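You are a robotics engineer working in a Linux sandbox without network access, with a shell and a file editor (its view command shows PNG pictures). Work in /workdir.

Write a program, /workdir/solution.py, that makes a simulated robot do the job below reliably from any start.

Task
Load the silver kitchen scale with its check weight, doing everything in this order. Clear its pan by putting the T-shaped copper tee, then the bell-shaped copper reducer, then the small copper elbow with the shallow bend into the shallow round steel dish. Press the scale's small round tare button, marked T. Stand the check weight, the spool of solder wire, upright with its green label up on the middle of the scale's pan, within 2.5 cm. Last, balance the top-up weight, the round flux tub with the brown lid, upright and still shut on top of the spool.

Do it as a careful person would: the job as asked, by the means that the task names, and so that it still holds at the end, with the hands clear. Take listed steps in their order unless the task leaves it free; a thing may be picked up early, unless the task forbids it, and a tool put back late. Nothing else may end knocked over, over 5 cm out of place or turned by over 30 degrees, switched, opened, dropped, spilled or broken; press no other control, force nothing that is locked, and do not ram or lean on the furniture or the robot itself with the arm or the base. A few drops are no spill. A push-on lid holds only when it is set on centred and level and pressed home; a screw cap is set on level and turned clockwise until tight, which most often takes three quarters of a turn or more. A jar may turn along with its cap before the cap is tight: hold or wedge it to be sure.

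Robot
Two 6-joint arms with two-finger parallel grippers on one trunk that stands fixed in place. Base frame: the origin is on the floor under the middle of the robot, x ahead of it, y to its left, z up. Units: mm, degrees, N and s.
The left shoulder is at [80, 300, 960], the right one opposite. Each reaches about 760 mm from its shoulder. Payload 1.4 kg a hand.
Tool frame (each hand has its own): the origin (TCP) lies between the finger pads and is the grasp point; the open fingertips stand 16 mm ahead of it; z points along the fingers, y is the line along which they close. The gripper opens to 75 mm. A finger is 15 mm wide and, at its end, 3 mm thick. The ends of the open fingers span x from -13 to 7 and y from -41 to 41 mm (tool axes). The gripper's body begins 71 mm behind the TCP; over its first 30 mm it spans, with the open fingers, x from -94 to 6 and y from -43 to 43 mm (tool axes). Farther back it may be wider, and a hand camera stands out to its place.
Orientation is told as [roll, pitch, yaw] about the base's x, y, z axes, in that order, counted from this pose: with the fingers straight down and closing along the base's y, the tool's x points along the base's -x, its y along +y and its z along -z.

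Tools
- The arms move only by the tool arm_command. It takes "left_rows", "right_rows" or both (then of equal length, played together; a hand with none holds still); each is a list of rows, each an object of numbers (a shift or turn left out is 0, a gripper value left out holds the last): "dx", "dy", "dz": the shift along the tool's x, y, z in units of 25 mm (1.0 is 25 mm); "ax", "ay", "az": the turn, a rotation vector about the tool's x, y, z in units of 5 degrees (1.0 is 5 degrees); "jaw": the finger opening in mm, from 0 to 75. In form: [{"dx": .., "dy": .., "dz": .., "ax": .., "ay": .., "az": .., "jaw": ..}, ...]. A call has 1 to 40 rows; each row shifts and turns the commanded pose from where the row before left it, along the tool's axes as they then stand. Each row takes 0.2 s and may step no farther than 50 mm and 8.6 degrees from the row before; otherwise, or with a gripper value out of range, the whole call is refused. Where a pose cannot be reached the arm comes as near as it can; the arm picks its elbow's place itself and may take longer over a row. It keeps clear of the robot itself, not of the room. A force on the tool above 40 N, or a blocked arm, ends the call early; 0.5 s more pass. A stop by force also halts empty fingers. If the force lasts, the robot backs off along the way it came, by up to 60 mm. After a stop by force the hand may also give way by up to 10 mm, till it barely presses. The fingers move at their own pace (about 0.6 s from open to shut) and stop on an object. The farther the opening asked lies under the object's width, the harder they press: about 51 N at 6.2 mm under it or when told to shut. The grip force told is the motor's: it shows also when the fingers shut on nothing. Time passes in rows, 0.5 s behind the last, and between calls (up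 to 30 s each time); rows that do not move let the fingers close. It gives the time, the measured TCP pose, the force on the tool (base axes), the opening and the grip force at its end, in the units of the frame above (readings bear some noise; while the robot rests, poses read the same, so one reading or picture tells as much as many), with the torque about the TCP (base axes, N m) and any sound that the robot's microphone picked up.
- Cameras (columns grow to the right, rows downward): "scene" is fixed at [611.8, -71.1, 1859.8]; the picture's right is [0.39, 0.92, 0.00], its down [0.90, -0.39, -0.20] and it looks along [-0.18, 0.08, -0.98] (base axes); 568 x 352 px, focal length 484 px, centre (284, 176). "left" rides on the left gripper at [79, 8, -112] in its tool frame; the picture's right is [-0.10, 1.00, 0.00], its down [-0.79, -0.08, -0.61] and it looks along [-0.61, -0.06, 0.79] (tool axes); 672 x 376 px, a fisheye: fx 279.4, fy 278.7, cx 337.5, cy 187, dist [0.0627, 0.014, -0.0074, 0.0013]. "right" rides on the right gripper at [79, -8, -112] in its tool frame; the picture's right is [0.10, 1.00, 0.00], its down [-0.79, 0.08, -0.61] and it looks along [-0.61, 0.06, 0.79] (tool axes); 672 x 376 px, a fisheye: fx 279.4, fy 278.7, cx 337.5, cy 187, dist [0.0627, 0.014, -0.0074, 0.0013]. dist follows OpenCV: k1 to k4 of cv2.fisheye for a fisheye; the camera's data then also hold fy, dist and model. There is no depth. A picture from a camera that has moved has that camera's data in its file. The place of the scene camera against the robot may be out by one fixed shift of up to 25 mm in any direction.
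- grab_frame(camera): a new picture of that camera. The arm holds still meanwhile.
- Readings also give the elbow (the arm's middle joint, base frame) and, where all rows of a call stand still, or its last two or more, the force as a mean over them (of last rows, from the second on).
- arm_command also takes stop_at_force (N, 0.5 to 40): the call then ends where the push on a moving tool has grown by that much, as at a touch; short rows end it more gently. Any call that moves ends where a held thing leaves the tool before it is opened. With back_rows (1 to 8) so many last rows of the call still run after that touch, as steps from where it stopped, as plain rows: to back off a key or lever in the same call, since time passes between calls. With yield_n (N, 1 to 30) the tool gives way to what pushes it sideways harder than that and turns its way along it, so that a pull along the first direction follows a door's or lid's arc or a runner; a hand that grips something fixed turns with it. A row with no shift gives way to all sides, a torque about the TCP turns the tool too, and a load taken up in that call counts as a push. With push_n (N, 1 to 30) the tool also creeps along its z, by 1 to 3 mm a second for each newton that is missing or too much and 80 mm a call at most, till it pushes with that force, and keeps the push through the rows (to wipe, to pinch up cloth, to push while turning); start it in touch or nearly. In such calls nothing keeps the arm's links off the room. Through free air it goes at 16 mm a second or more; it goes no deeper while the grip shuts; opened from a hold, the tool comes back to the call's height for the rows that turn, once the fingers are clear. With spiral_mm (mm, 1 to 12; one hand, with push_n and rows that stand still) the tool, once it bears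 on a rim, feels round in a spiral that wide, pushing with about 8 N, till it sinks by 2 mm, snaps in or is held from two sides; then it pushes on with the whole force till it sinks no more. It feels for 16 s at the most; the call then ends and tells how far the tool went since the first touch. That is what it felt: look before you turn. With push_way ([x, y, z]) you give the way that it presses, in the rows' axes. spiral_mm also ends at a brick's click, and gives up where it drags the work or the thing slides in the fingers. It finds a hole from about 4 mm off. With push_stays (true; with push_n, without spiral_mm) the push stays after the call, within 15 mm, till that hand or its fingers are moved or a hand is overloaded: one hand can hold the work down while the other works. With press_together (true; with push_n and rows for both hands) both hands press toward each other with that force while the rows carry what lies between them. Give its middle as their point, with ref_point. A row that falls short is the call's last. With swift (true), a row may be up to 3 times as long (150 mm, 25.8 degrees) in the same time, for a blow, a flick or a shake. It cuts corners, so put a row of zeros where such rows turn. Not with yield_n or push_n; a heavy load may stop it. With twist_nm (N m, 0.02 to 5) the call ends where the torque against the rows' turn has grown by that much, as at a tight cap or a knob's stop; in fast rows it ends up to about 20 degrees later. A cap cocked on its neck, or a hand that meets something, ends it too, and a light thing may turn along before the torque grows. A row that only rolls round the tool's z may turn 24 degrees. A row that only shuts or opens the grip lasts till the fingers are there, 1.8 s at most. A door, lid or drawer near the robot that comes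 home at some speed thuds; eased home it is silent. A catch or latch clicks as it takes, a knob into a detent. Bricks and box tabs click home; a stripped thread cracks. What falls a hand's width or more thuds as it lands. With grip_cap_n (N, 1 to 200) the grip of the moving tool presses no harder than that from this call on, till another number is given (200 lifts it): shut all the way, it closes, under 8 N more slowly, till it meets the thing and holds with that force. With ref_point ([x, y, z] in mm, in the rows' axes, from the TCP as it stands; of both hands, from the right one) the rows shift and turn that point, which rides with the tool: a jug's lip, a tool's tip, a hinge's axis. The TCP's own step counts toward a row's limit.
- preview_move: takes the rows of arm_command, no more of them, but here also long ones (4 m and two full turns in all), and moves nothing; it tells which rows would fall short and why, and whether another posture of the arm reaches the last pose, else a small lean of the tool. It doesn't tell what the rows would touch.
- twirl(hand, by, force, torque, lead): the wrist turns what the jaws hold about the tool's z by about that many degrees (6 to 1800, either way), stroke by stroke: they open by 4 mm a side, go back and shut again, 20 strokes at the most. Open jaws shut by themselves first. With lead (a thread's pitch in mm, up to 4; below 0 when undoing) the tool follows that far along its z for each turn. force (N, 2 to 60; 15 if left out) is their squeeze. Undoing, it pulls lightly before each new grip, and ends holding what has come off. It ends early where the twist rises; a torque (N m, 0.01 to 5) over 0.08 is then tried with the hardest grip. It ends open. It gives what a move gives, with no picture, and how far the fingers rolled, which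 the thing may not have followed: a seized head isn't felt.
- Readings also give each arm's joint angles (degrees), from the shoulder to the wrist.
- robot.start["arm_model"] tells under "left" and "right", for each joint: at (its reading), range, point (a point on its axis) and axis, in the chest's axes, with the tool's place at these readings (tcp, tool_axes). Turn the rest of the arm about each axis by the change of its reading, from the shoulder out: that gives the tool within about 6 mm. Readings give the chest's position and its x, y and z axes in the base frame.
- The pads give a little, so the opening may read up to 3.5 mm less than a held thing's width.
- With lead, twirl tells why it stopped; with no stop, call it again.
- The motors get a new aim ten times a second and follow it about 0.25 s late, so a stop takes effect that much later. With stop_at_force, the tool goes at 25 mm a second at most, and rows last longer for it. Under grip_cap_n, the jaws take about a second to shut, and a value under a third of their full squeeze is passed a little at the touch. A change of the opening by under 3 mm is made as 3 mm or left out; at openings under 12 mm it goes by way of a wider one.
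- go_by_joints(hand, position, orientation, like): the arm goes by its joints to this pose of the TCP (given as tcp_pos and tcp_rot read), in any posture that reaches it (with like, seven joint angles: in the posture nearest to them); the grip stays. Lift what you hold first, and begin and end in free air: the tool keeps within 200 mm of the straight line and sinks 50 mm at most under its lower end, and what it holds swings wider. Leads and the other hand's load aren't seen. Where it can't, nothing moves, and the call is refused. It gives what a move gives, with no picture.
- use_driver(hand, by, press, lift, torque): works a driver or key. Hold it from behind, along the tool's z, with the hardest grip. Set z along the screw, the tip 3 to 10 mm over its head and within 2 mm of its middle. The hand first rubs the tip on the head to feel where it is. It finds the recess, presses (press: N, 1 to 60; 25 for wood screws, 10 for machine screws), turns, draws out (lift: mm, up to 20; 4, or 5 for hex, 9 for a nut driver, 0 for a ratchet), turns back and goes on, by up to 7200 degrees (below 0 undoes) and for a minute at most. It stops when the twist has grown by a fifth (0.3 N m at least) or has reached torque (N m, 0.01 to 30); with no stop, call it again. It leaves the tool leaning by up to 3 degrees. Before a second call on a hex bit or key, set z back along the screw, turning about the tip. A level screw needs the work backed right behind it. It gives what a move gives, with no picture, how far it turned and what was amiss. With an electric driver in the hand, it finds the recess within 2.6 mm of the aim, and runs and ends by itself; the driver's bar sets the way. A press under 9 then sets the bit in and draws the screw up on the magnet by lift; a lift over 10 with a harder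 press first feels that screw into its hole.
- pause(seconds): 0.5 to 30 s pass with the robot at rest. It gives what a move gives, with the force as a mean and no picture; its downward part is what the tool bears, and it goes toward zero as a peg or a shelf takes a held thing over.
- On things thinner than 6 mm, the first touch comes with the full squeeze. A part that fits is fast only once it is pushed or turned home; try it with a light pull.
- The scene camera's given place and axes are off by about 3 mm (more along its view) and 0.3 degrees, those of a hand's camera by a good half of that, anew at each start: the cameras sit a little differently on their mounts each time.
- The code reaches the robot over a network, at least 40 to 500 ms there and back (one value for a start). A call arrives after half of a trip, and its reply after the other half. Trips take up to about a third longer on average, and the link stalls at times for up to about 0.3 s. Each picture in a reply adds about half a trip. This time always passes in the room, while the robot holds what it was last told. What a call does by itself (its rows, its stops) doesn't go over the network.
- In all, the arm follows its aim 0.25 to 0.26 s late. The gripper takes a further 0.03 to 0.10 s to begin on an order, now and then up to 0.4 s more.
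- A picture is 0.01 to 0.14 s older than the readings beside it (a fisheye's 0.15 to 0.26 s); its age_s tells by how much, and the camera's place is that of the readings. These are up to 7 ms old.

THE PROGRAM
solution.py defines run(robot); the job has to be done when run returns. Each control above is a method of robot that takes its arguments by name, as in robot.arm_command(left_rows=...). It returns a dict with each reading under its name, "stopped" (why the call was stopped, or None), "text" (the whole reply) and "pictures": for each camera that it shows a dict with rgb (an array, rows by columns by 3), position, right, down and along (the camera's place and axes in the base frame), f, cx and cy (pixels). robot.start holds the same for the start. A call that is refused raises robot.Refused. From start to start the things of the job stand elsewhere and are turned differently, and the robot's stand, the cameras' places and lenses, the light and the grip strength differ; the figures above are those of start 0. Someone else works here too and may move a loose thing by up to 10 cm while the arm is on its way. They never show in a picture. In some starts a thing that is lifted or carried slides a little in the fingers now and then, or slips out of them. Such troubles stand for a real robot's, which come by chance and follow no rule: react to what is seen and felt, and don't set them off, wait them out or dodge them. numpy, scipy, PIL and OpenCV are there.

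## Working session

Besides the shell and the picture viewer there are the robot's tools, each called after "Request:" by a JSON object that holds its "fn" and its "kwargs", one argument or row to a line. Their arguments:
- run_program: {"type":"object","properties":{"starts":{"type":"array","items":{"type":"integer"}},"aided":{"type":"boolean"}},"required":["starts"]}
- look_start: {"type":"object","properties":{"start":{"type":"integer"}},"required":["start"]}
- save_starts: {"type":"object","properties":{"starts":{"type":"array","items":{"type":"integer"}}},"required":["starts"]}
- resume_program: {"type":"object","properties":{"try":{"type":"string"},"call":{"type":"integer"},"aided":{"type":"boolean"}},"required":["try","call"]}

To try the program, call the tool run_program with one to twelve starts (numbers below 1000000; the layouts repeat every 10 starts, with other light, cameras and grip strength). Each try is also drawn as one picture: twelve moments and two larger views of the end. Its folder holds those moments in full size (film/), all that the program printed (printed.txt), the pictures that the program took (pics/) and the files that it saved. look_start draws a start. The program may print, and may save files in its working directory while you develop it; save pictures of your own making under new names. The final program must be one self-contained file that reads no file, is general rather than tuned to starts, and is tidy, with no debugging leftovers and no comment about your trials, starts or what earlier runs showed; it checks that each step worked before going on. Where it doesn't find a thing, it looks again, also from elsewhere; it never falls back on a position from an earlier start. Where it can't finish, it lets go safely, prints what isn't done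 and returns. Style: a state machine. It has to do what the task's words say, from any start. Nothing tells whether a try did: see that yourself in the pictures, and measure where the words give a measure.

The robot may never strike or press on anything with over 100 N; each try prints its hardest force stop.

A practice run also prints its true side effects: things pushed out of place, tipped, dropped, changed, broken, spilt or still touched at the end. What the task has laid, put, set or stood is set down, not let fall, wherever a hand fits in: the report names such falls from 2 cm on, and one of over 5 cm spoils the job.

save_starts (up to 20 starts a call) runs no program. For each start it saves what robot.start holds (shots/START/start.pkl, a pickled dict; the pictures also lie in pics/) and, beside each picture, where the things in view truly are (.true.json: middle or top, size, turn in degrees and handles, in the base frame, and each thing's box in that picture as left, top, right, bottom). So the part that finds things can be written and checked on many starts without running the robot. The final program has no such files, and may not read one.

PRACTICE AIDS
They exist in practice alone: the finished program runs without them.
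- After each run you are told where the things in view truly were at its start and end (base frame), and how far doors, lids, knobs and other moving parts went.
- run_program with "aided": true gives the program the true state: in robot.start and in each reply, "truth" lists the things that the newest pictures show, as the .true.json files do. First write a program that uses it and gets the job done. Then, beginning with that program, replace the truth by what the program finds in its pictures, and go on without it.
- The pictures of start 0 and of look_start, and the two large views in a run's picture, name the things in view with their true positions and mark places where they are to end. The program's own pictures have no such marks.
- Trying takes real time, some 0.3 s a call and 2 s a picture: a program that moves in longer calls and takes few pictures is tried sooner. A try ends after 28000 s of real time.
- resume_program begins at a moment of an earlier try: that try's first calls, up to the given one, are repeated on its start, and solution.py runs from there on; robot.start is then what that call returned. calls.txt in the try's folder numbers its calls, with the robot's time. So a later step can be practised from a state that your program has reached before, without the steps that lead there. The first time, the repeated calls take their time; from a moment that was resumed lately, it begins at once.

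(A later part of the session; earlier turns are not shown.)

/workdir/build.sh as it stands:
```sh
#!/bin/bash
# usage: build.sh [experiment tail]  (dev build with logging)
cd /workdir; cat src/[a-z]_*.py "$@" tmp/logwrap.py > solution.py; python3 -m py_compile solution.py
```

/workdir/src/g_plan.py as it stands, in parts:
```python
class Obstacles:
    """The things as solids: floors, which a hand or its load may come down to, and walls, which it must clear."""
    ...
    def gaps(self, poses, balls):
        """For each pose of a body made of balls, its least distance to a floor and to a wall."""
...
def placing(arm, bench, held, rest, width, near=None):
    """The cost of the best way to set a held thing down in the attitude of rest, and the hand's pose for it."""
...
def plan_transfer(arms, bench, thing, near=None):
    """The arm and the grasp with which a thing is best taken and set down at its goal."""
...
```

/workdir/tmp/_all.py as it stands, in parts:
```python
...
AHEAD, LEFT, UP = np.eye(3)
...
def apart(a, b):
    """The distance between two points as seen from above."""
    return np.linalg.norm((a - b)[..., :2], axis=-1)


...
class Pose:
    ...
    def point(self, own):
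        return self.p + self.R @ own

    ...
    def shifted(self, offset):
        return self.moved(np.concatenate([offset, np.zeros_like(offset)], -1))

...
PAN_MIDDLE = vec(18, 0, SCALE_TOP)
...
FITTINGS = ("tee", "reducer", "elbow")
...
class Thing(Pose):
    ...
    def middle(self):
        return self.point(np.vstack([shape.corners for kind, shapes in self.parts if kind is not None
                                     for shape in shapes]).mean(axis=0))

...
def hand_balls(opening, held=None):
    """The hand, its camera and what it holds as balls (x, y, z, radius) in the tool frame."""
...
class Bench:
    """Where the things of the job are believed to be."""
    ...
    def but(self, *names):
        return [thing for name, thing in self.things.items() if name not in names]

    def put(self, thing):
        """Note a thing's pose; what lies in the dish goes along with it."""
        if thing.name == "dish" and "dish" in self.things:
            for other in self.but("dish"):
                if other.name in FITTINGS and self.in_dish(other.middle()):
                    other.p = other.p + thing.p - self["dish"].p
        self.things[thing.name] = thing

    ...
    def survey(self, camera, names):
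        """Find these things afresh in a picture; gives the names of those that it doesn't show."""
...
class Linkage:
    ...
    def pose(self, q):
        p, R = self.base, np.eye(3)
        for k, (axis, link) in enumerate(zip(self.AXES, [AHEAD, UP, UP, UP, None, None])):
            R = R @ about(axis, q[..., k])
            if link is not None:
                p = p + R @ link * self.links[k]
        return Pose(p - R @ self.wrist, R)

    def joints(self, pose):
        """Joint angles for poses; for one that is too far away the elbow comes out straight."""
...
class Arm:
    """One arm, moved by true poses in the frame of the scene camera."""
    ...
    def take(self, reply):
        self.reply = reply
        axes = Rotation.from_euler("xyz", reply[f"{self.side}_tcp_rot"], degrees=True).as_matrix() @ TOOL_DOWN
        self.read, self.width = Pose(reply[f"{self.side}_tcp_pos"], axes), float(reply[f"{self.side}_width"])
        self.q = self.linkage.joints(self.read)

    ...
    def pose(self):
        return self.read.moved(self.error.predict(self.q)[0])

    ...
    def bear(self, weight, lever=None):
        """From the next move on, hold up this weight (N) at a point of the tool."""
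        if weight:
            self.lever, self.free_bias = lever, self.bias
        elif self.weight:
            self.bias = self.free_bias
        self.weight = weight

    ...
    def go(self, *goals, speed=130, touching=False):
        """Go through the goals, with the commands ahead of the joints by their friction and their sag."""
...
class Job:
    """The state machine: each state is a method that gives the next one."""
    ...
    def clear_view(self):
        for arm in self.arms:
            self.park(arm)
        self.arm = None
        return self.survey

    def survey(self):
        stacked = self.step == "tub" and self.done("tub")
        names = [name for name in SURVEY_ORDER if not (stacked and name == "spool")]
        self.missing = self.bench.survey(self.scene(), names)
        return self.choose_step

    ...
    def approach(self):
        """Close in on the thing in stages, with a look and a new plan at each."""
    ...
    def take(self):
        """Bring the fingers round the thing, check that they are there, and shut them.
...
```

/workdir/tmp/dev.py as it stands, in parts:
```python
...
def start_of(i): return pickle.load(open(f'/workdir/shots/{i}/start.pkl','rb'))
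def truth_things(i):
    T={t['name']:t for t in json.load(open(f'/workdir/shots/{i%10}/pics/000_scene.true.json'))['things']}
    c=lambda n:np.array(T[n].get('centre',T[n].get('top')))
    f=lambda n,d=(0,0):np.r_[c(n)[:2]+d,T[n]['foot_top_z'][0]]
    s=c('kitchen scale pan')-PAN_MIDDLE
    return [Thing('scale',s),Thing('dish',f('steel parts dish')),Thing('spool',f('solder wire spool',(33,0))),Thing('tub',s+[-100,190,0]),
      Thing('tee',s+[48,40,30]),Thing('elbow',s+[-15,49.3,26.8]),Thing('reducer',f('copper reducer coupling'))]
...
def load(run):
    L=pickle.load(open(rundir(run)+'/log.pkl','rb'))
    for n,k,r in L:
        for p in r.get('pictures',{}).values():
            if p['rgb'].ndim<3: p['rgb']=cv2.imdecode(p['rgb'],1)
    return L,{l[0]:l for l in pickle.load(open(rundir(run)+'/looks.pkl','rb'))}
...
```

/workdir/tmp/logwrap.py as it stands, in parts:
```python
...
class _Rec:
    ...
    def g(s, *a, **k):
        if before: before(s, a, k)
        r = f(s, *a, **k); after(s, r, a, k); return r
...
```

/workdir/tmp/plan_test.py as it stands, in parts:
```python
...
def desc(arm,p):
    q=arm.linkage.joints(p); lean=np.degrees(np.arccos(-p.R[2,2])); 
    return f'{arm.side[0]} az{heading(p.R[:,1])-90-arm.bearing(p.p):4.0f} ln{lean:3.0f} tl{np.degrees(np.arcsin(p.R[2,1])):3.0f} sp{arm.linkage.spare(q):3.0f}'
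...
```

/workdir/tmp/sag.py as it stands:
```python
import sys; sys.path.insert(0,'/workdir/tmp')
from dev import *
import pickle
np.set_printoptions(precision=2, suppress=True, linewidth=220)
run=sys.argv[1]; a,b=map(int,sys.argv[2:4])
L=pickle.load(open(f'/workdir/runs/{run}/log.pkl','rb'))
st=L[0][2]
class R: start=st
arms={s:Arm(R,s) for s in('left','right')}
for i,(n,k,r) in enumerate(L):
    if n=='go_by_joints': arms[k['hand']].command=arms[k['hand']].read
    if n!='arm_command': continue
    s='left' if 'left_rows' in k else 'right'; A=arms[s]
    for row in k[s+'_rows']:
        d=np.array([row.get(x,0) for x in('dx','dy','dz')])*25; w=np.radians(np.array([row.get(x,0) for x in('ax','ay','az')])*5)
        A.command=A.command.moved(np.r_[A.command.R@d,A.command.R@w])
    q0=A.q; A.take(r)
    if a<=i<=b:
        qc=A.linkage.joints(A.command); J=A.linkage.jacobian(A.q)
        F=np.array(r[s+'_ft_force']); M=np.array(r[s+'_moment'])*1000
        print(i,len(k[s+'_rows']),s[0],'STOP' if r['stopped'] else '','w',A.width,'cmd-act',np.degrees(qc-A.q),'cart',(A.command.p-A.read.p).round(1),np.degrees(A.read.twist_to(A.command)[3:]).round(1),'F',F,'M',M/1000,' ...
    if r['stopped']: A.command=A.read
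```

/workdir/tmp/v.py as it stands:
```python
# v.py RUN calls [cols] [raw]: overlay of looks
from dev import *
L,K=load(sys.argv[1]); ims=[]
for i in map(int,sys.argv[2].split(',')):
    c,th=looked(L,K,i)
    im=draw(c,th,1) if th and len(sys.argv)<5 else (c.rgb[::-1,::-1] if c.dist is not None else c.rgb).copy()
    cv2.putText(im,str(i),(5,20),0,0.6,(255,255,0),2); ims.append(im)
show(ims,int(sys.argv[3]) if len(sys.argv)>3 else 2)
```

Request:
{"fn": "run_program", "kwargs": {
  "starts": [0,10],
  "aided": true
}}

```text
start 0: the program ran to its end; ended at 324 s after 281 calls; force stops 0; side effects: none; picture: runs/018_start0/film.png
truly, at the start (base frame, mm): copper tee middle [608.0, 67.0, 919.0], turned 90.0 degrees; steel parts dish middle [646.0, 214.0, 911.0], turned 170.0 degrees; copper reducer coupling middle [619.0, -33.0, 942.0], turned -18.0 degrees; shallow copper elbow middle [545.0, 75.0, 917.0], turned 90.0 degrees; kitchen scale tare button middle [474.0, -35.0, 909.0], slid to -0.0 (shut 0.0, open 2.0); solder wire spool middle [556.0, -214.0, 911.0], turned 90.0 degrees; kitchen scale pan top [578.0, 20.0, 908.0], turned -90.0 degrees; flux tub middle [460.0, 210.0, 908.0], turned 90.0 degrees; flux tub lid middle [460.0, 210.0, 924.0], turned 90.0 degrees; eighth bend of the thin copper strip middle [420.0, 541.0, 890.0], turned to -0.0 degrees (shut 0.0, open 70.0); seventh bend of the thin copper strip middle [457.0, 542.0, 890.0], turned to -0.0 degrees (shut 0.0, open 70.0); sixth bend of the thin copper strip middle [493.0, 542.0, 890.0], turned to -0.0 degrees (shut 0.0, open 70.0); fifth bend of the thin copper strip middle [529.0, 543.0, 890.0], turned to -0.0 degrees (shut 0.0, open 70.0); thin copper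 strip middle [565.0, 543.0, 890.0], turned 90.0 degrees; kitchen scale middle [560.0, 20.0, 899.0], turned -90.0 degrees; fourth bend of the thin copper strip middle [601.0, 544.0, 890.0], turned to -0.0 degrees (shut 0.0, open 70.0)
truly, at the end (base frame, mm): copper tee middle [608.0, 67.0, 919.0], turned 90.0 degrees; steel parts dish middle [646.0, 214.0, 911.0], turned 170.0 degrees; copper reducer coupling middle [619.0, -33.0, 942.0], turned -18.0 degrees; shallow copper elbow middle [545.0, 75.0, 917.0], turned 90.0 degrees; kitchen scale tare button middle [474.0, -35.0, 909.0], slid to -0.0 (shut 0.0, open 2.0); solder wire spool middle [556.0, -214.0, 911.0], turned 90.0 degrees; kitchen scale pan top [578.0, 20.0, 908.0], turned -90.0 degrees; flux tub middle [468.0, 206.0, 908.0], turned 59.0 degrees; flux tub lid middle [468.0, 206.0, 924.0], turned 59.0 degrees; kitchen scale middle [560.0, 20.0, 899.0], turned -90.0 degrees; eighth bend of the thin copper strip middle [420.0, 541.0, 890.0], turned to -0.0 degrees (shut 0.0, open 70.0); seventh bend of the thin copper strip middle [457.0, 542.0, 890.0], turned to -0.0 degrees (shut 0.0, open 70.0); sixth bend of the thin copper strip middle [493.0, 542.0, 890.0], turned to -0.0 degrees (shut 0.0, open 70.0); fifth bend of the thin copper strip middle [529.0, 543.0, 890.0], turned to -0.0 degrees (shut 0.0, open 70.0); thin copper strip middle [565.0, 543.0, 890.0], turned 90.0 degrees; fourth bend of the thin copper strip middle [601.0, 544.0, 890.0], turned to -0.0 degrees (shut 0.0, open 70.0)
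truly, parts that move: kitchen scale tare button slides from 0 (shut) to 2 (open) mm: -0 at the start, -0 to -0 on the way, -0 at the end; eighth bend of the thin copper strip turns from 0 (shut) to 70 (open) degrees: -0 at the start, -0 to -0 on the way, -0 at the end; seventh bend of the thin copper strip turns from 0 (shut) to 70 (open) degrees: -0 at the start, -0 to -0 on the way, -0 at the end; sixth bend of the thin copper strip turns from 0 (shut) to 70 (open) degrees: -0 at the start, -0 to -0 on the way, -0 at the end; fifth bend of the thin copper strip turns from 0 (shut) to 70 (open) degrees: -0 at the start, -0 to -0 on the way, -0 at the end; fourth bend of the thin copper strip turns from 0 (shut) to 70 (open) degrees: -0 at the start, -0 to -0 on the way, -0 at the end; third bend of the thin copper strip turns from 0 (shut) to 70 (open) degrees: -0 at the start, -0 to -0 on the way, -0 at the end
12 14 14 (op,75,rel,[-16.4,0.1,24.9]) (w,73.9,pushed,[11,-4]) (up,73.9,0) (back,[-8.8,-0.3,-10.2],[-29.7,1.4,15],[0,0,0]) (off,[0,0,0])
12 16 9 (op,75,rel,[-14.4,-0.1,24.2]) (w,73.8,pushed,[10,-4]) (up,73.8,0) (back,[-13.5,0.2,-7.1],[-33.1,1.2,17.7],[0,0,0]) (off,[0,0,0])
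12 12 18 (op,75,rel,[-13.3,-0.4,25.9]) (w,73.4,pushed,[11,-4]) (up,73.4,1) (back,[-7.3,-0.2,-11.2],[-26.8,0.8,14.9],[2,0,0]) (off,[2,0,0])
12 14 14 (op,75,rel,[-14.3,-0.4,25]) (w,73.8,pushed,[10,-3]) (up,73.8,0) (back,[-10,-0.1,-10.4],[-29.6,0.7,15.2],[1,0,0]) (off,[1,0,0])
12 16 9 (op,75,rel,[-14.6,-0.4,24.3]) (w,73.8,pushed,[9,-4]) (up,73.8,0) (back,[-14.1,-0.9,-7.9],[-33.6,-0.1,17.1],[0,0,0]) (off,[0,0,0])
12 12 18 (op,75,rel,[-14.4,-0.2,25.5]) (w,73.4,pushed,[11,-3]) (up,73.4,0) (back,[-5.5,0.1,-8.2],[-25.9,0.7,15.4],[1,0,0]) (off,[1,0,0])
8 14 14 (op,75,rel,[-16.9,-0.1,25]) (w,73.8,pushed,[6,-2]) (up,73.8,0) (back,[-11.8,0.2,-10],[-33.3,0.2,15.5],[1,0,0]) (off,[1,0,0])
8 16 9 (op,75,rel,[-17.3,-0.4,24.9]) (w,73.8,pushed,[7,-2]) (up,73.8,1) (back,[-14.1,0.4,-7.8],[-35.6,0.3,17.5],[0,0,0]) (off,[0,0,0])
8 12 18 (op,75,rel,[-16.7,0.4,26]) (w,73.9,pushed,[5,-2]) (up,73.9,1) (back,[-6.6,-0.7,-10.6],[-26,0.5,15.2],[0,0,0]) (off,[0,0,0])
4 14 14 (op,75,rel,[-19.7,0.9,26.1]) (w,73.8,pushed,[4,-3]) (up,73.6,1) (back,[-6.5,-0.8,-5.5],[-28.2,1.3,20.8],[-3,0,-1]) (off,[-3,0,-1])
4 16 9 (op,75,rel,[-19.6,0.9,25.3]) (w,73.8,pushed,[5,-1]) (up,73.8,1) (back,[-13.8,-0.6,-7],[-36,0.9,18.3],[0,0,0]) (off,[0,0,0])
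4 12 18 (op,75,rel,[-18.7,0.7,25.1]) (w,73.8,pushed,[3,-2]) (up,73.8,1) (back,[-6.3,-0.8,-10.3],[-26.8,0.9,14.7],[2,-1,0]) (off,[2,-1,0])

start 10: the program ran to its end; ended at 358 s after 281 calls; force stops 0; side effects: none; picture: runs/018_start10/film.png
truly, at the start (base frame, mm): copper tee middle [608.0, 67.0, 919.0], turned 90.0 degrees; steel parts dish middle [646.0, 214.0, 911.0], turned 170.0 degrees; copper reducer coupling middle [619.0, -33.0, 942.0], turned -18.0 degrees; shallow copper elbow middle [545.0, 75.0, 917.0], turned 90.0 degrees; kitchen scale tare button middle [474.0, -35.0, 909.0], slid to -0.0 (shut 0.0, open 2.0); solder wire spool middle [556.0, -214.0, 911.0], turned 90.0 degrees; kitchen scale pan top [578.0, 20.0, 908.0], turned -90.0 degrees; flux tub middle [460.0, 210.0, 908.0], turned 90.0 degrees; flux tub lid middle [460.0, 210.0, 924.0], turned 90.0 degrees; eighth bend of the thin copper strip middle [420.0, 541.0, 890.0], turned to -0.0 degrees (shut 0.0, open 70.0); seventh bend of the thin copper strip middle [457.0, 542.0, 890.0], turned to -0.0 degrees (shut 0.0, open 70.0); sixth bend of the thin copper strip middle [493.0, 542.0, 890.0], turned to -0.0 degrees (shut 0.0, open 70.0); fifth bend of the thin copper strip middle [529.0, 543.0, 890.0], turned to -0.0 degrees (shut 0.0, open 70.0); thin copper strip middle [565.0, 543.0, 890.0], turned 90.0 degrees; kitchen scale middle [560.0, 20.0, 899.0], turned -90.0 degrees; fourth bend of the thin copper strip middle [601.0, 544.0, 890.0], turned to -0.0 degrees (shut 0.0, open 70.0)
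truly, at the end (base frame, mm): copper tee middle [608.0, 67.0, 919.0], turned 90.0 degrees; steel parts dish middle [646.0, 214.0, 911.0], turned 170.0 degrees; copper reducer coupling middle [619.0, -33.0, 942.0], turned -18.0 degrees; shallow copper elbow middle [545.0, 75.0, 917.0], turned 90.0 degrees; kitchen scale tare button middle [474.0, -35.0, 909.0], slid to -0.0 (shut 0.0, open 2.0); solder wire spool middle [556.0, -214.0, 911.0], turned 90.0 degrees; kitchen scale pan top [578.0, 20.0, 908.0], turned -90.0 degrees; flux tub middle [467.0, 208.0, 908.0], turned 99.0 degrees; flux tub lid middle [467.0, 208.0, 924.0], turned 99.0 degrees; kitchen scale middle [560.0, 20.0, 899.0], turned -90.0 degrees; thin copper strip middle [565.0, 543.0, 890.0], turned 90.0 degrees; fourth bend of the thin copper strip middle [601.0, 544.0, 890.0], turned to -0.0 degrees (shut 0.0, open 70.0); third bend of the thin copper strip middle [637.0, 544.0, 890.0], turned to -0.0 degrees (shut 0.0, open 70.0); second bend of the thin copper strip middle [673.0, 545.0, 890.0], turned to -0.0 degrees (shut 0.0, open 70.0); first bend of the large copper sheet middle [628.0, 600.0, 890.0], turned to -0.0 degrees (shut 0.0, open 45.0); first bend of the thin copper strip middle [709.0, 546.0, 890.0], turned to -0.0 degrees (shut 0.0, open 70.0)
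truly, parts that move: kitchen scale tare button slides from 0 (shut) to 2 (open) mm: -0 at the start, -0 to -0 on the way, -0 at the end; eighth bend of the thin copper strip turns from 0 (shut) to 70 (open) degrees: -0 at the start, -0 to -0 on the way, -0 at the end; seventh bend of the thin copper strip turns from 0 (shut) to 70 (open) degrees: -0 at the start, -0 to -0 on the way, -0 at the end; sixth bend of the thin copper strip turns from 0 (shut) to 70 (open) degrees: -0 at the start, -0 to -0 on the way, -0 at the end; fifth bend of the thin copper strip turns from 0 (shut) to 70 (open) degrees: -0 at the start, -0 to -0 on the way, -0 at the end; fourth bend of the thin copper strip turns from 0 (shut) to 70 (open) degrees: -0 at the start, -0 to -0 on the way, -0 at the end; third bend of the thin copper strip turns from 0 (shut) to 70 (open) degrees: -0 at the start, -0 to -0 on the way, -0 at the end; second bend of the thin copper strip turns from 0 (shut) to 70 (open) degrees: -0 at the start, -0 to -0 on the way, -0 at the end
12 14 14 (op,75.1,rel,[-16.3,-2.4,23.9]) (w,73.7,pushed,[11,-1]) (up,73.7,0) (back,[-7.9,0.8,-7.8],[-28.9,-1.6,16.4],[0,0,0]) (off,[0,0,0])
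12 16 9 (op,75.1,rel,[-13.7,-3.1,24.3]) (w,73.7,pushed,[12,-3]) (up,73.7,0) (back,[-13.8,-0.2,-7.3],[-33.6,-2.5,17.3],[1,0,0]) (off,[1,0,0])
12 12 18 (op,75.1,rel,[-15.3,-1,24.4]) (w,73.7,pushed,[10,0]) (up,73.7,0) (back,[-6.8,0.3,-8.8],[-27.4,1.6,16.2],[1,0,0]) (off,[1,0,0])
12 14 14 (op,75.1,rel,[-14,-2.7,25.6]) (w,73.7,pushed,[12,-3]) (up,73.7,1) (back,[-9.6,0.1,-10.3],[-28.9,1.6,16.1],[1,0,-1]) (off,[1,0,-1])
12 16 9 (op,75.1,rel,[-15.7,-1.4,24.5]) (w,73.7,pushed,[10,-1]) (up,73.7,0) (back,[-14.5,-0.3,-8.4],[-35.7,-1.1,16.7],[0,0,0]) (off,[0,0,0])
12 12 18 (op,75.1,rel,[-14.3,-2.3,23.9]) (w,73.7,pushed,[11,-2]) (up,73.7,0) (back,[-4.3,0.4,-7.8],[-25.8,-1.2,16.4],[1,-1,0]) (off,[1,-1,0])
8 14 14 (op,75.1,rel,[-18,-1.1,26]) (w,73.7,pushed,[9,-1]) (up,73.7,1) (back,[-9.7,0,-10.2],[-31.5,2,16.1],[1,0,-1]) (off,[1,0,-1])
8 16 9 (op,75.1,rel,[-17.4,-1.8,24.8]) (w,73.7,pushed,[6,-3]) (up,73.7,1) (back,[-13.3,-0.5,-7.5],[-34.7,-1.6,17.9],[0,0,0]) (off,[0,0,0])
8 12 18 (op,75.1,rel,[-17.4,-1.4,24.9]) (w,73.7,pushed,[7,-3]) (up,73.7,1) (back,[-5.1,-0.2,-8.6],[-27.1,-0.8,16.6],[2,0,0]) (off,[2,0,0])
4 14 14 (op,75.1,rel,[-19,-1.5,25.2]) (w,73.7,pushed,[4,-1]) (up,73.7,0) (back,[-9.2,-0.3,-8.7],[-30.7,-1.3,16.4],[1,-1,0]) (off,[1,-1,0])
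4 16 9 (op,75.1,rel,[-19.2,-1.3,25.5]) (w,73.7,pushed,[3,0]) (up,73.7,1) (back,[-12.7,-0.8,-7],[-34,-1.9,18.9],[0,0,0]) (off,[0,0,0])
4 12 18 (op,75.1,rel,[-19.1,-1.5,25.4]) (w,73.7,pushed,[3,-1]) (up,73.7,1) (back,[-6,0.3,-9.1],[-27.7,1.7,16.3],[1,0,0]) (off,[1,0,0])
```

```bash
cd /workdir
grep -n "^lift spool\|^take spool\|^carry spool" runs/014_start5/dbg.txt; awk '/^approach spool/{c++} c==1' runs/014_start5/dbg.txt | cut -c1-200 | head -40;  awk '/^lift spool/{c++} c==5' runs/014_start5/dbg.txt | cut -c1-200 | head -24
```

```text
142:take spool left call 79 t 213.4
146:lift spool left call 82 t 220.7
171:take spool left call 96 t 260.6
175:lift spool left call 99 t 267.5
200:take spool left call 113 t 307.2
204:lift spool left call 116 t 314.1
229:take spool left call 130 t 354.6
233:lift spool left call 133 t 361.6
258:take spool left call 147 t 401.9
262:lift spool left call 150 t 408.8
265:carry spool left call 152 t 411.5
approach spool None call 75 t 199.1
    go 76 to [ 443.6 -177.2  975.1] miss [ 1. -1. -1.] 0.4 ln55 w74.2 F [-3.1  5.  -0.9]
    look 77 s44 err [  5.9  -9.7 -12.7] [1.8 4.9 2.8] sca19/7 spo48/69
    go 78 to [ 464.1 -203.7  941.4] miss [ 0.   0.7 -0.5] 0.1 ln55 w74.2 F [-3.4  5.6 -0.7]
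    look 79 s47 err [  5.1  -9.5 -13. ] [1.7 4.9 2.8] sca59/5 spo48/67
take spool left call 79 t 213.4
    go 80 to [ 477.  -219.   921.6] miss [ 0.9  0.7 -0.9] 0.3 ln55 w74.2 F [-4.9  5.8  0.1]
    look 81 s47 err [  5.   -9.5 -12.9] [1.7 4.9 2.8] spo46/75
    grip 82 (0, 200) 56.0 59.7
lift spool left call 82 t 220.7
    ! 83 ['stopped in row 9 (left hand): the arm was blocked; the commanded pose is now the measured one']
recover spool left call 84 t 225.0
    go 85 to [ 476.5 -219.4  935.6] miss [-1.1 -1.7  2. ] 0.3 ln55 w56.0 F [ 5.2 -5.5 -4.7]
    go 86 to [ 476.5 -219.4  921.6] miss [ 1.5 -0.1  2.6] 0.5 ln55 w56.0 F [ 1.  -0.2 -2. ]
    go 87 to [ 478.1 -219.6  920.2] miss [-1.1 -1.   0.8] 0.3 ln55 w56.0 F [-0.2 -0.1  1.6]
let_go spool left call 87 t 231.8
    grip 88 (64.0,) 63.8 0.0
    go 89 to [ 456.3 -194.9  953.5] miss [-2.5  0.4 -1.7] 0.6 ln55 w63.8 F [ 5.  -4.5  0.6]
    look 90 s35 err [  5.7  -9.3 -13.3] [1.8 5.  2.8] sca44/5 spo39/69
clear_view spool left call 90 t 236.3
    go 91 to [ 276.4  424.9 1050. ] miss [ 0.4 -0.5  2.2] 0.4 ln15 w37.8 F [-1.  -2.1 -1.9]
survey spool None call 91 t 246.2
    seek scale 0.66 [511.7   0.4 897.7] 0 1
    seek dish 0.64 [635.1 199.3 897.7] 0 1
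    seek spool 0.58 [ 477.1 -223.6  897.7] 0 1
    seek tub 0.80 [411.6 190.8 897.7] 0 1
    seek reducer 0.57 [659.7 176.6 910.7] 0 1
    seek tee 0.48 [652.5 226.5 922.7] 17 1
    seek elbow 0.49 [616.1 178.2 919.5] -33 1
lift spool left call 150 t 408.8
    go 151 to [ 478.3 -231.   953.6] miss [ 2.8 -1.7  7. ] 0.9 ln56 w56.0 F [-1.3  1.1 -6.9]
    look 152 s36 err [  5.1 -10.8 -13.1] [1.7 5.1 2.6] spo45/61
carry spool left call 152 t 411.5
    go 153 to [524.9   4.7 952.7] miss [-0.3  0.9 -1.1] 0.2 ln59 w56.0 F [ 7.7 -5.  -5.3]
    look 154 s0 err [  4.  -13.7 -11. ] [0.  6.  2.5] 
set_down spool left call 154 t 417.4
    go 155 to [524.9   4.7 936.7] miss [ 0.5 -1.5  4.3] 0.7 ln60 w56.0 F [-0.5  0.3 -1.7]
    look 156 s0 err [  3.8 -13.5 -11. ] [0.  6.  2.5] 
    go 157 to [525.4   3.1 937. ] miss [-0.5  0.2  2. ] 0.2 ln60 w56.0 F [-1.7  0.4  2.6]
let_go spool left call 157 t 422.8
    grip 158 (64.0,) 63.8 0.0
    go 159 to [501.2  28.2 969.3] miss [ 0.3 -1.6  2.1] 0.3 ln60 w63.8 F [ 3.  -2.  -0.4]
    look 160 s82 err [  4.5 -15.1 -11.7] [-0.1  6.1  1.9] sca36/72 dis44/11 red75/18 spo44/66
clear_view spool left call 160 t 427.1
    go 161 to [ 276.4  424.9 1050. ] miss [-0.7  0.   0.6] 0.4 ln15 w37.8 F [-1.2 -2.3 -3.1]
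survey spool None call 161 t 435.0
    seek scale 0.65 [511.7   0.5 897.7] 0 1
    seek dish 0.64 [635.2 199.3 897.7] 0 1
    seek spool 0.55 [527.9  -1.2 915.7] 3 1
    seek tub 0.81 [411.6 190.8 897.7] 0 1
    seek reducer 0.57 [659.8 176.5 910.7] 0 1
    seek tee 0.48 [652.7 226.6 922.7] 17 1
    seek elbow 0.47 [615.  178.6 919.5] -34 1
```

```bash
cd /workdir/tmp; cat plan_test.py; grep -h "^approach\|^take" ../runs/014_start*/dbg.txt | grep "take" | cut -c1-30 | awk '{print $2,$3}' | uniq | tr '\n' ';'; python3 v.py 014_start5 77,81,154,156 2
```

```text
from dev import *
def desc(arm,p):
    q=arm.linkage.joints(p); lean=np.degrees(np.arccos(-p.R[2,2])); 
    return f'{arm.side[0]} az{heading(p.R[:,1])-90-arm.bearing(p.p):4.0f} ln{lean:3.0f} tl{np.degrees(np.arcsin(p.R[2,1])):3.0f} sp{arm.linkage.spare(q):3.0f}'
def job(a):
    i,seed=a
    class R: start=start_of(i)
    arms=[Arm(R,s) for s in ('left','right')]; B=Bench()
    for t in truth_things(i): B.put(t)
    out=f'{i} '
    if seed:
        rng=np.random.default_rng(seed)
        for _ in range(100):
            d=yawed(rng.uniform(0,360))[:,0]*rng.uniform(50,100); p=B['dish'].p+d
            if SHAPES['scale'][0][1][0].distance(B['scale'].own(p)+UP*10)>80 and apart(p,B['tub'].p)>118: break
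        B['dish'].p=p; out+=f'dish {p[:2]} r{apart(p,arms[0].linkage.base):.0f}'
    for n in ('tee','reducer','elbow','tare','spool','tub'):
        t0=time.time()
        if seed and n=='tare': break
        if n=='tare': arm,p=plan_press(arms,B); out+='\n   tare '+desc(arm,p); continue
        try: arm,g=plan_transfer(arms,B,B[n])
        except Trouble as e: out+=f'\n   {n} FAIL {e}'; del B.things[n]; continue
        th=B[n]; gg=Obstacles(B.but('tub') if n=='tub' else B.but(),890).gaps(g.pose[None],hand_balls(g.opening)); del B.things[n]
        c,p=placing(arm,B,g.held,th,g.width); t1=time.time()-t0
        gp=Obstacles(B.but(),890,DESTINATION[n]).gaps(p[None],hand_balls(release_opening(g.width),g.held))
        arm.read=g.pose.shifted(UP*20); arm.q=arm.linkage.joints(arm.read); t0=time.time(); ob=Obstacles(B.but(),890); balls=hand_balls(g.width,g.held)
        try:
            r=route(arm,p.shifted(UP*(34 if n in FITTINGS else 14)),balls,ob,12); P=Pose([x.p for x in r],[x.R for x in r])
            rs=f'route top {P.p[:,2].max():.0f} gap {np.minimum(*ob.gaps(P,balls)).min():.0f} sp {arm.linkage.spare(arm.linkage.joints(P)).min():.0f}'
        except Trouble as e: rs='FAIL '+str(e)
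        B.things[n]=g.held.at(p@g.held)
        if not seed or g.cost+c>8 or 'FAIL' in rs:
          out+=f'\n   {n:7} c{g.cost:4.1f} w{g.width} o{g.opening:.0f} {desc(arm,g.pose)} gap{gg[1][0]:3.0f} | c{c:4.1f} {desc(arm,p)} gap{gp[1][0]:3.0f} at{((B[n].middle()-B[DESTINATION[n]].p)[:2]).round().astype(int)} {rs} t{t1:.1f} {time.time()-t0:.1f}'
    print(out,flush=True)
if __name__=='__main__':
    import multiprocessing as mp
    jobs=[(i,0) for i in map(int,sys.argv[1].split(','))] if len(sys.argv)<3 else [(k%10,k+1) for k in range(int(sys.argv[2]))]
    mp.Pool(2).map(job,jobs,1)
tee left;reducer left;elbow left;spool right;tub left;tee left;reducer left;elbow left;spool left;tub left;tee left;reducer left;elbow left;spool left;tub left;tee left;reducer left;elbow left;spool left;tub left;
```

View /workdir/tmp/z.png

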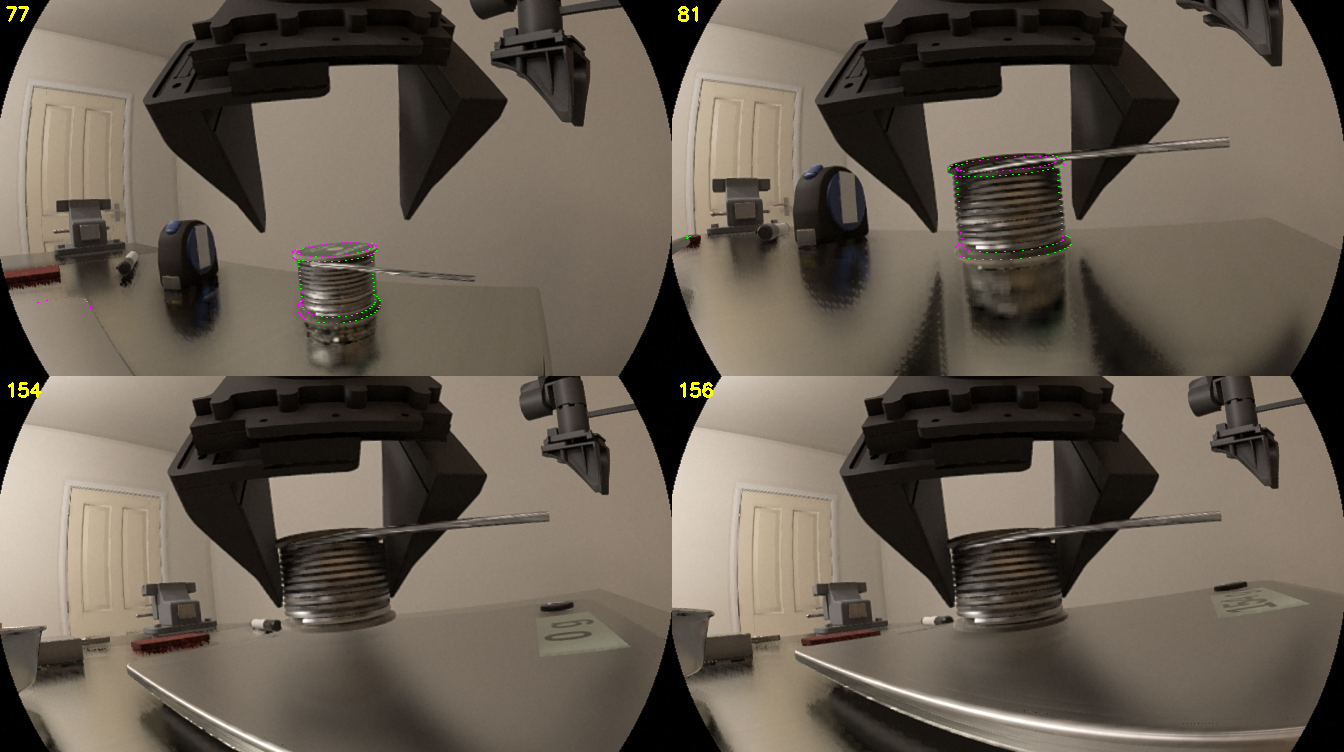

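```bash
cd /workdir/tmp; cat > z6.py <<'E'
from plan_test import *
for i in range(10):
    class R: start=start_of(i)
    arms=[Arm(R,s) for s in ('left','right')]; B=Bench()
    for t in truth_things(i):
        if t.name not in FITTINGS: B.put(t)
    th=B['spool']; out=f'{i} spool {th.p[:2]} pan {B["scale"].point(PAN_MIDDLE)[:2]}'
    for arm in arms:
        try: _,g=plan_transfer([arm],B,th)
        except Trouble as e: out+=' | FAIL'; continue
        c,p=placing(arm,B,g.held,th,g.width)
        gg=Obstacles(B.but(),890).gaps(g.pose[None],hand_balls(g.opening))
        out+=f' | r{apart(th.p,arm.linkage.base):.0f} c{g.cost:4.1f} o{g.opening:.0f} {desc(arm,g.pose)} gap{gg[1][0]:3.0f} > c{c:4.1f} {desc(arm,p)}'
    print(out)
E
python3 z6.py
```

```text
0 spool [ 589. -214.] pan [578.  20.] | FAIL | r536 c 0.6 o74 r az  -8 ln 43 tl  0 sp 63 gap  8 > c 0.4 r az   0 ln 43 tl  0 sp 29
1 spool [ 523. -142.] pan [528.  70.] | r640 c 0.8 o74 l az   0 ln 55 tl  0 sp 43 gap  8 > c 0.0 l az  -0 ln 55 tl  0 sp 69 | r489 c 0.7 o74 r az -16 ln 43 tl  0 sp 72 gap  8 > c 0.0 r az   0 ln 43 tl  0 sp 36
2 spool [ 553. -207.] pan [528.  20.] | FAIL | r502 c 0.4 o74 r az  -8 ln 37 tl  0 sp 62 gap  8 > c 0.0 r az  -0 ln 37 tl  0 sp 37
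3 spool [ 480. -133.] pan [528.  70.] | r603 c 0.5 o74 l az   0 ln 46 tl  0 sp 43 gap  9 > c 0.0 l az  -0 ln 46 tl  0 sp 70 | r452 c 0.7 o74 r az -16 ln 43 tl  0 sp 64 gap  7 > c 0.0 r az   0 ln 43 tl  0 sp 36
4 spool [ 500. -161.] pan [528.  20.] | r637 c 1.1 o74 l az  16 ln 55 tl  0 sp 41 gap  8 > c 0.0 l az  -0 ln 55 tl  0 sp 76 | r461 c 0.5 o74 r az -16 ln 37 tl  0 sp 64 gap  8 > c 0.0 r az  -0 ln 37 tl  0 sp 37
5 spool [ 478. -201.] pan [528.  20.] | r652 c 0.8 o74 l az  -0 ln 55 tl  0 sp 37 gap  8 > c 0.0 l az   0 ln 55 tl  0 sp 76 | r430 c 0.4 o74 r az  -8 ln 37 tl  0 sp 65 gap  7 > c 0.0 r az   0 ln 37 tl  0 sp 37
6 spool [ 494. -267.] pan [578. -30.] | FAIL | r435 c 0.2 o74 r az   0 ln 37 tl  0 sp 66 gap  7 > c 0.6 r az   0 ln 37 tl  0 sp 27
7 spool [ 494. -259.] pan [478. -30.] | FAIL | r436 c 0.0 o74 r az  -0 ln 31 tl  0 sp 58 gap  7 > c 0.0 r az   0 ln 31 tl  0 sp 48
8 spool [ 539. -228.] pan [528. -30.] | FAIL | r484 c 0.1 o74 r az   0 ln 28 tl  0 sp 48 gap  6 > c 0.5 r az  -0 ln 28 tl  0 sp 28
9 spool [ 467. -247.] pan [528.  20.] | FAIL | r410 c 0.2 o74 r az  -0 ln 34 tl  0 sp 64 gap  6 > c 0.4 r az   0 ln 34 tl  0 sp 29
```

```bash
cd /workdir/tmp; python3 sag.py 014_start5 80 87 | cut -c1-200; python3 sag.py 014_start5 148 157 | cut -c1-200;  for r in 014_start0 014_start3 014_start4; do n=$(grep "^lift spool" ../runs/$r/dbg.txt | head -1 | awk '{print $5}'); python3 sag.py $r $n $((n+8)) | cut -c1-200; echo; done; python3 - <<'E'
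import pickle,numpy as np
L=pickle.load(open('/workdir/runs/014_start5/log.pkl','rb'))
for i in (83,151):
    print([round(float(np.linalg.norm([r.get(k,0) for k in ('dx','dy','dz')])*25),1) for r in L[i][1]['left_rows']], L[i][2]['clock']-L[i-1][2]['clock'], L[i][2]['left_tcp_pos'], L[i-1][2]['left_tcp_pos'])
print(L[83][2]['text'])
E
```

```text
80 9 l  w 74.2 cmd-act [-0.1   0.94 -0.86  0.9   0.01  0.31] cart [-0.7 -0.6 -6.8] [ 0.9  0.4 -0.3] F [-4.9  5.8  0.1] M [-0.1  -0.02 -0.01] q [-51.  50.  49.  22.   1.   4.]
82 8 l  w 56.0 cmd-act [-0.08  0.75 -0.5   0.56  0.02  0.04] cart [-0.8 -0.4 -6.3] [ 0.6  0.5 -0.1] F [-1.5  1.9  0.9] M [-0.03  0.06 -0.03] q [-51.  50.  48.  23.   1.   4.]
83 9 l STOP w 56.0 cmd-act [-0.14 -4.66 -2.08 -8.08 -0.02  0.08] cart [ 14.6 -20.4  94.5] [-11.5  -9.4  -0.2] F [ 0.  -0.6 -2.1] M [-0.14 -0.1   0.02] q [-51.  50.  43.  33.   1.   4.]
85 8 l  w 56.0 cmd-act [-0.11 -3.17 -0.79 -5.48  0.36 -0.28] cart [  7.3 -13.1  60.6] [-7.6 -5.6 -0.3] F [ 5.2 -5.5 -4.7] M [ 0.04  0.04 -0.02] q [-51.  49.  46.  25.   1.   4.]
86 7 l  w 56.0 cmd-act [ 0.13 -1.03 -1.13 -4.89  0.03 -0.28] cart [ 11.  -11.8  37. ] [-5.6 -4.2  0.2] F [ 1.  -0.2 -2. ] M [ 0.03  0.02 -0.01] q [-51.  49.  49.  22.   1.   4.]
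87 6 l  w 56.0 cmd-act [-0.03  0.88  0.48 -0.52 -0.09  0.16] cart [ -0.4   0.6 -11.8] [ 0.8  0.4 -0. ] F [-0.2 -0.1  1.6] M [0.2  0.17 0.02] q [-51.  50.  49.  22.   1.   4.]
148 9 l  w 74.2 cmd-act [ 0.12  0.86 -0.62  0.28 -0.14  0.01] cart [ 1.9  0.5 -5.9] [0.5 0.3 0.2] F [-4.4  6.   0.1] M [-0.03  0.02  0.  ] q [-52.  53.  43.  25.   0.   4.]
150 8 l  w 56.0 cmd-act [ 0.09  0.88 -0.69  0.42 -0.29  0.05] cart [ 1.9  0.7 -6. ] [0.6 0.2 0.3] F [-2.3  1.9  0. ] M [ 0.04 -0.06  0.01] q [-52.  53.  43.  25.   1.   4.]
151 9 l  w 56.0 cmd-act [ 0.06 -3.37 -0.66 -4.98  0.17 -0.14] cart [ 7.  -8.7 60.9] [-7.2 -5.4 -0. ] F [-1.3  1.1 -6.9] M [-0.08 -0.07  0.01] q [-52.  52.  36.  32.   1.   4.]
153 19 l  w 56.0 cmd-act [ 0.19 -2.64 -0.79 -5.43  0.87  0.53] cart [12.4 -6.7 49.5] [-4.  -8.1 -0.8] F [ 7.7 -5.  -5.3] M [0.05 0.1  0.1 ] q [-27.  21.  91.   6.  17.  17.]
155 7 l  w 56.0 cmd-act [-0.02 -0.74 -0.45 -5.49  0.8   0.31] cart [11.6 -8.6 29.5] [-3.2 -6.  -0.9] F [-0.5  0.3 -1.7] M [0.07 0.18 0.06] q [-28.  22.  92.   3.  17.  17.]
157 6 l  w 56.0 cmd-act [ 0.06  0.99  0.48 -1.07  0.05  0.21] cart [ 0.6  0.3 -8.9] [ 0.3  0.2 -0.1] F [-1.7  0.4  2.6] M [0.15 0.24 0.03] q [-28.  23.  93.   2.  17.  17.]
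83 8 r  w 56.0 cmd-act [-0.25  0.61 -0.32 -0.72 -0.42 -0.29] cart [ 3.7 -0.8 -1.8] [ 0.2 -0.4  0.2] F [-5.  -0.6 -0.7] M [-0.01 -0.15 -0.02] q [ 9. 32. 72. 33.  3.  6.]
84 8 r  w 56.0 cmd-act [-0.01 -2.34 -2.44 -2.59  0.33  0.06] cart [17.9  1.9 44.7] [ 1.  -7.3 -0.3] F [ 0.3  1.2 -6.3] M [-0.01 -0.05  0.03] q [ 9. 30. 68. 39.  3.  6.]
86 18 r  w 56.0 cmd-act [ 0.11 -0.08 -3.73 -1.94 -0.34 -0.55] cart [13.9 10.2 30.6] [ 2.8 -5.1  0.7] F [-8.  -5.7 -6.8] M [ 0.07 -0.01 -0.03] q [30. 52. 30. 56. -4.  0.]
88 7 r  w 56.0 cmd-act [ 0.11 -2.84 -0.34 -4.49  0.18 -0.6 ] cart [14.2  8.7 43.1] [ 3.5 -6.9  0.4] F [ 6.6  3.5 -2.7] M [0.   0.15 0.04] q [31. 52. 34. 52. -3. -0.]
91 6 r  w 56.0 cmd-act [ 0.14 -0.5  -0.32 -0.65  0.19 -0.07] cart [2.6 2.6 8.7] [ 0.6 -1.4  0.1] F [-1.5 -1.9 -2.5] M [ 0.1  -0.14 -0.02] q [31. 51. 36. 51. -3. -0.]

85 8 l  w 56.2 cmd-act [-0.25  0.52 -0.1  -0.75  0.08 -0.21] cart [-0.4 -3.9 -2.8] [-0.4 -0.1 -0.2] F [-4.8  6.3  0.3] M [-0.08 -0.18 -0.07] q [-46.  45.  52.  37.   0.   1.]
86 8 l  w 56.2 cmd-act [-0.09 -3.11 -1.44 -3.74  0.16 -0.03] cart [ 10.  -12.5  52.1] [-6.1 -5.7 -0.2] F [-1.3  0.6 -6.7] M [0.02 0.02 0.03] q [-46.  44.  45.  45.  -0.   1.]
88 17 l  w 56.2 cmd-act [ 0.19 -2.61 -0.82 -4.73  0.19  0.13] cart [16.3 -6.6 42.5] [-3.6 -7.3 -0. ] F [ 5.  -1.4 -4.8] M [0.02 0.04 0.01] q [-26.  20.  86.  24.  -0.   1.]
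90 6 l  w 56.2 cmd-act [-0.12 -0.95 -0.74 -4.89 -0.28  0.06] cart [16.7 -8.5 27.6] [-2.7 -6.   0.1] F [ 0.4 -0.2 -1.7] M [ 0.03  0.09 -0.01] q [-26.  20.  89.  21.  -1.   0.]
92 5 l  w 56.2 cmd-act [-0.12  0.45 -0.01 -0.17 -0.17  0.  ] cart [ 0.1 -0.7 -3.2] [0.2 0.2 0. ] F [ 1.4 -1.3  1.9] M [0.12 0.24 0.01] q [-26.  21.  89.  20.  -1.   0.]
93 4 l  w 64.0 cmd-act [ 0.    0.47 -0.   -0.21 -0.15  0.02] cart [ 0.6  0.2 -3.4] [0.2 0.2 0.1] F [-0.4 -0.4  0.2] M [ 0.   -0.01 -0.04] q [-26.  20.  89.  20.  -1.   0.]

83 8 l  w 56.1 cmd-act [ 0.1   0.86 -0.66  0.11  0.08  0.2 ] cart [ 1.7 -0.3 -4.8] [ 0.3  0.2 -0.1] F [-1.7  1.9  1.5] M [ 0.06 -0.02  0.06] q [-48.  51.  45.  33. -10.  -8.]
84 9 l  w 56.1 cmd-act [-0.05 -2.8  -1.43 -4.53 -0.41  0.12] cart [ 11.6 -12.   54.3] [-6.3 -6.   0.2] F [-0.1  0.1 -5.4] M [-0.01  0.02  0.06] q [-48.  50.  38.  41. -10.  -9.]
86 15 l  w 55.8 cmd-act [-0.02 -2.58 -1.09 -4.47 -0.08  0.27] cart [15.8 -9.2 44.1] [-4.  -7.1 -0.1] F [ 5.4 -3.3 -4.1] M [0.07 0.09 0.05] q [-31.  28.  74.  30.  -2.  -2.]
88 8 l  w 55.8 cmd-act [ 0.04 -0.88 -0.88 -4.61  0.23 -0.43] cart [ 16.1 -10.2  26.9] [-3.6 -5.2  0.1] F [-0.3  0.1 -2.5] M [0.08 0.07 0.02] q [-31.  29.  76.  28.  -0.  -4.]
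91 5 l  w 55.8 cmd-act [ 0.07  0.51  0.6  -0.92 -0.05  0.04] cart [ 0.5  0.6 -6.3] [0.2 0.1 0.1] F [-0.9 -0.3  1.7] M [-0.03  0.06 -0.03] q [-31.  29.  76.  28.  -0.  -4.]

[16.5, 16.5, 14.7, 15.9, 15.9, 14.8, 12.9, 0.0, 0.0] 3.200000000000017 [466.3, -198.9, 938.9] [473.3, -208.9, 933.3]
[16.9, 16.9, 14.8, 15.9, 16.0, 14.9, 13.0, 0.0, 0.0] 2.6999999999999886 [476.0, -221.8, 973.8] [473.8, -221.3, 932.9]
clock: 223.9
left_tcp_pos: [466.3, -198.9, 938.9]
left_tcp_rot: [4.9, -53.7, -58.1]
left_ft_force: [0.0, -0.6, -2.1]
left_mean force: [-1.89, 2.41, -7.94]
left_moment: [-0.14, -0.1, 0.02]
left_width: 56.0
left_grip_force: 59.7
left_joint angles: [50.9, 50.4, 0.0, 56.1, 19.7, 89.1, -4.2]
left_elbow: [200.8, 127.1, 1128.1]
right_tcp_pos: [278.2, -405.9, 1041.6]
right_tcp_rot: [-2.0, -15.4, -29.5]
right_ft_force: [0.6, -0.2, -0.2]
right_mean force: [-1.45, 1.14, -1.66]
right_moment: [0.03, 0.02, -0.03]
right_width: 38.1
right_grip_force: 0.1
right_joint angles: [-24.4, -9.1, 0.0, 98.1, 75.9, 93.4, 4.9]
right_elbow: [39.9, -290.9, 1221.0]
left joints allow a turn about the tool's z of: [110.0, -120.0]
chest position: [-0.0, -0.1, 960.0]
chest axes: [[1.0, 0.0, -0.0001], [0.0, 1.0, 0.0], [0.0001, 0.0, 1.0]]
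stops so far: 1
stopped in row 9 (left hand): the arm was blocked; the commanded pose is now the measured one
```

```bash
cd /workdir; cat > tmp/ex_lift.py <<'E'


def _exp(job):
    global placing
    placing = lambda *a: (0, None)
    job.clear_view(); job.survey(); job.step = 'spool'; job.arms = job.arms[:1]
    job.approach(); job.take(); A = job.arm; home = A.pose
    def G(name, goal, w, **k):
        A.bear(w, job.held.middle())
        try: A.go(goal, touching=True, **k)
        except Trouble as t: out.append(name + ' STOP'); return False
        out.append(f'{name} z{A.pose.p[2] - home.p[2]:.0f} gap{np.linalg.norm(A.command.p - A.read.p):.0f} j4 {np.degrees(A.linkage.joints(A.command) - A.q)[3]:.1f}'); return True
    for mode in (1, 2, 3) * 3:
        out = []
        if mode == 1: G('one', home.shifted(UP * 34), 4.6, speed=35)
        if mode == 2: G('half', home.shifted(UP * 3), 3.0, speed=35) and G('up', home.shifted(UP * 34), 4.6, speed=35)
        if mode == 3: G('slow', home.shifted(UP * 34), 4.6, speed=12)
        G('down', home, 4.6, speed=25); G('rest', home.shifted(-UP * 3), 0, speed=8)
        print(out)
    out = []
    for w in range(1, 14):
        if not G(f'press{w}', home, -w * 0.7, speed=8): break
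    print(out)
Job.run = _exp
E
./build.sh tmp/ex_lift.py
```

```text
(no output)
```

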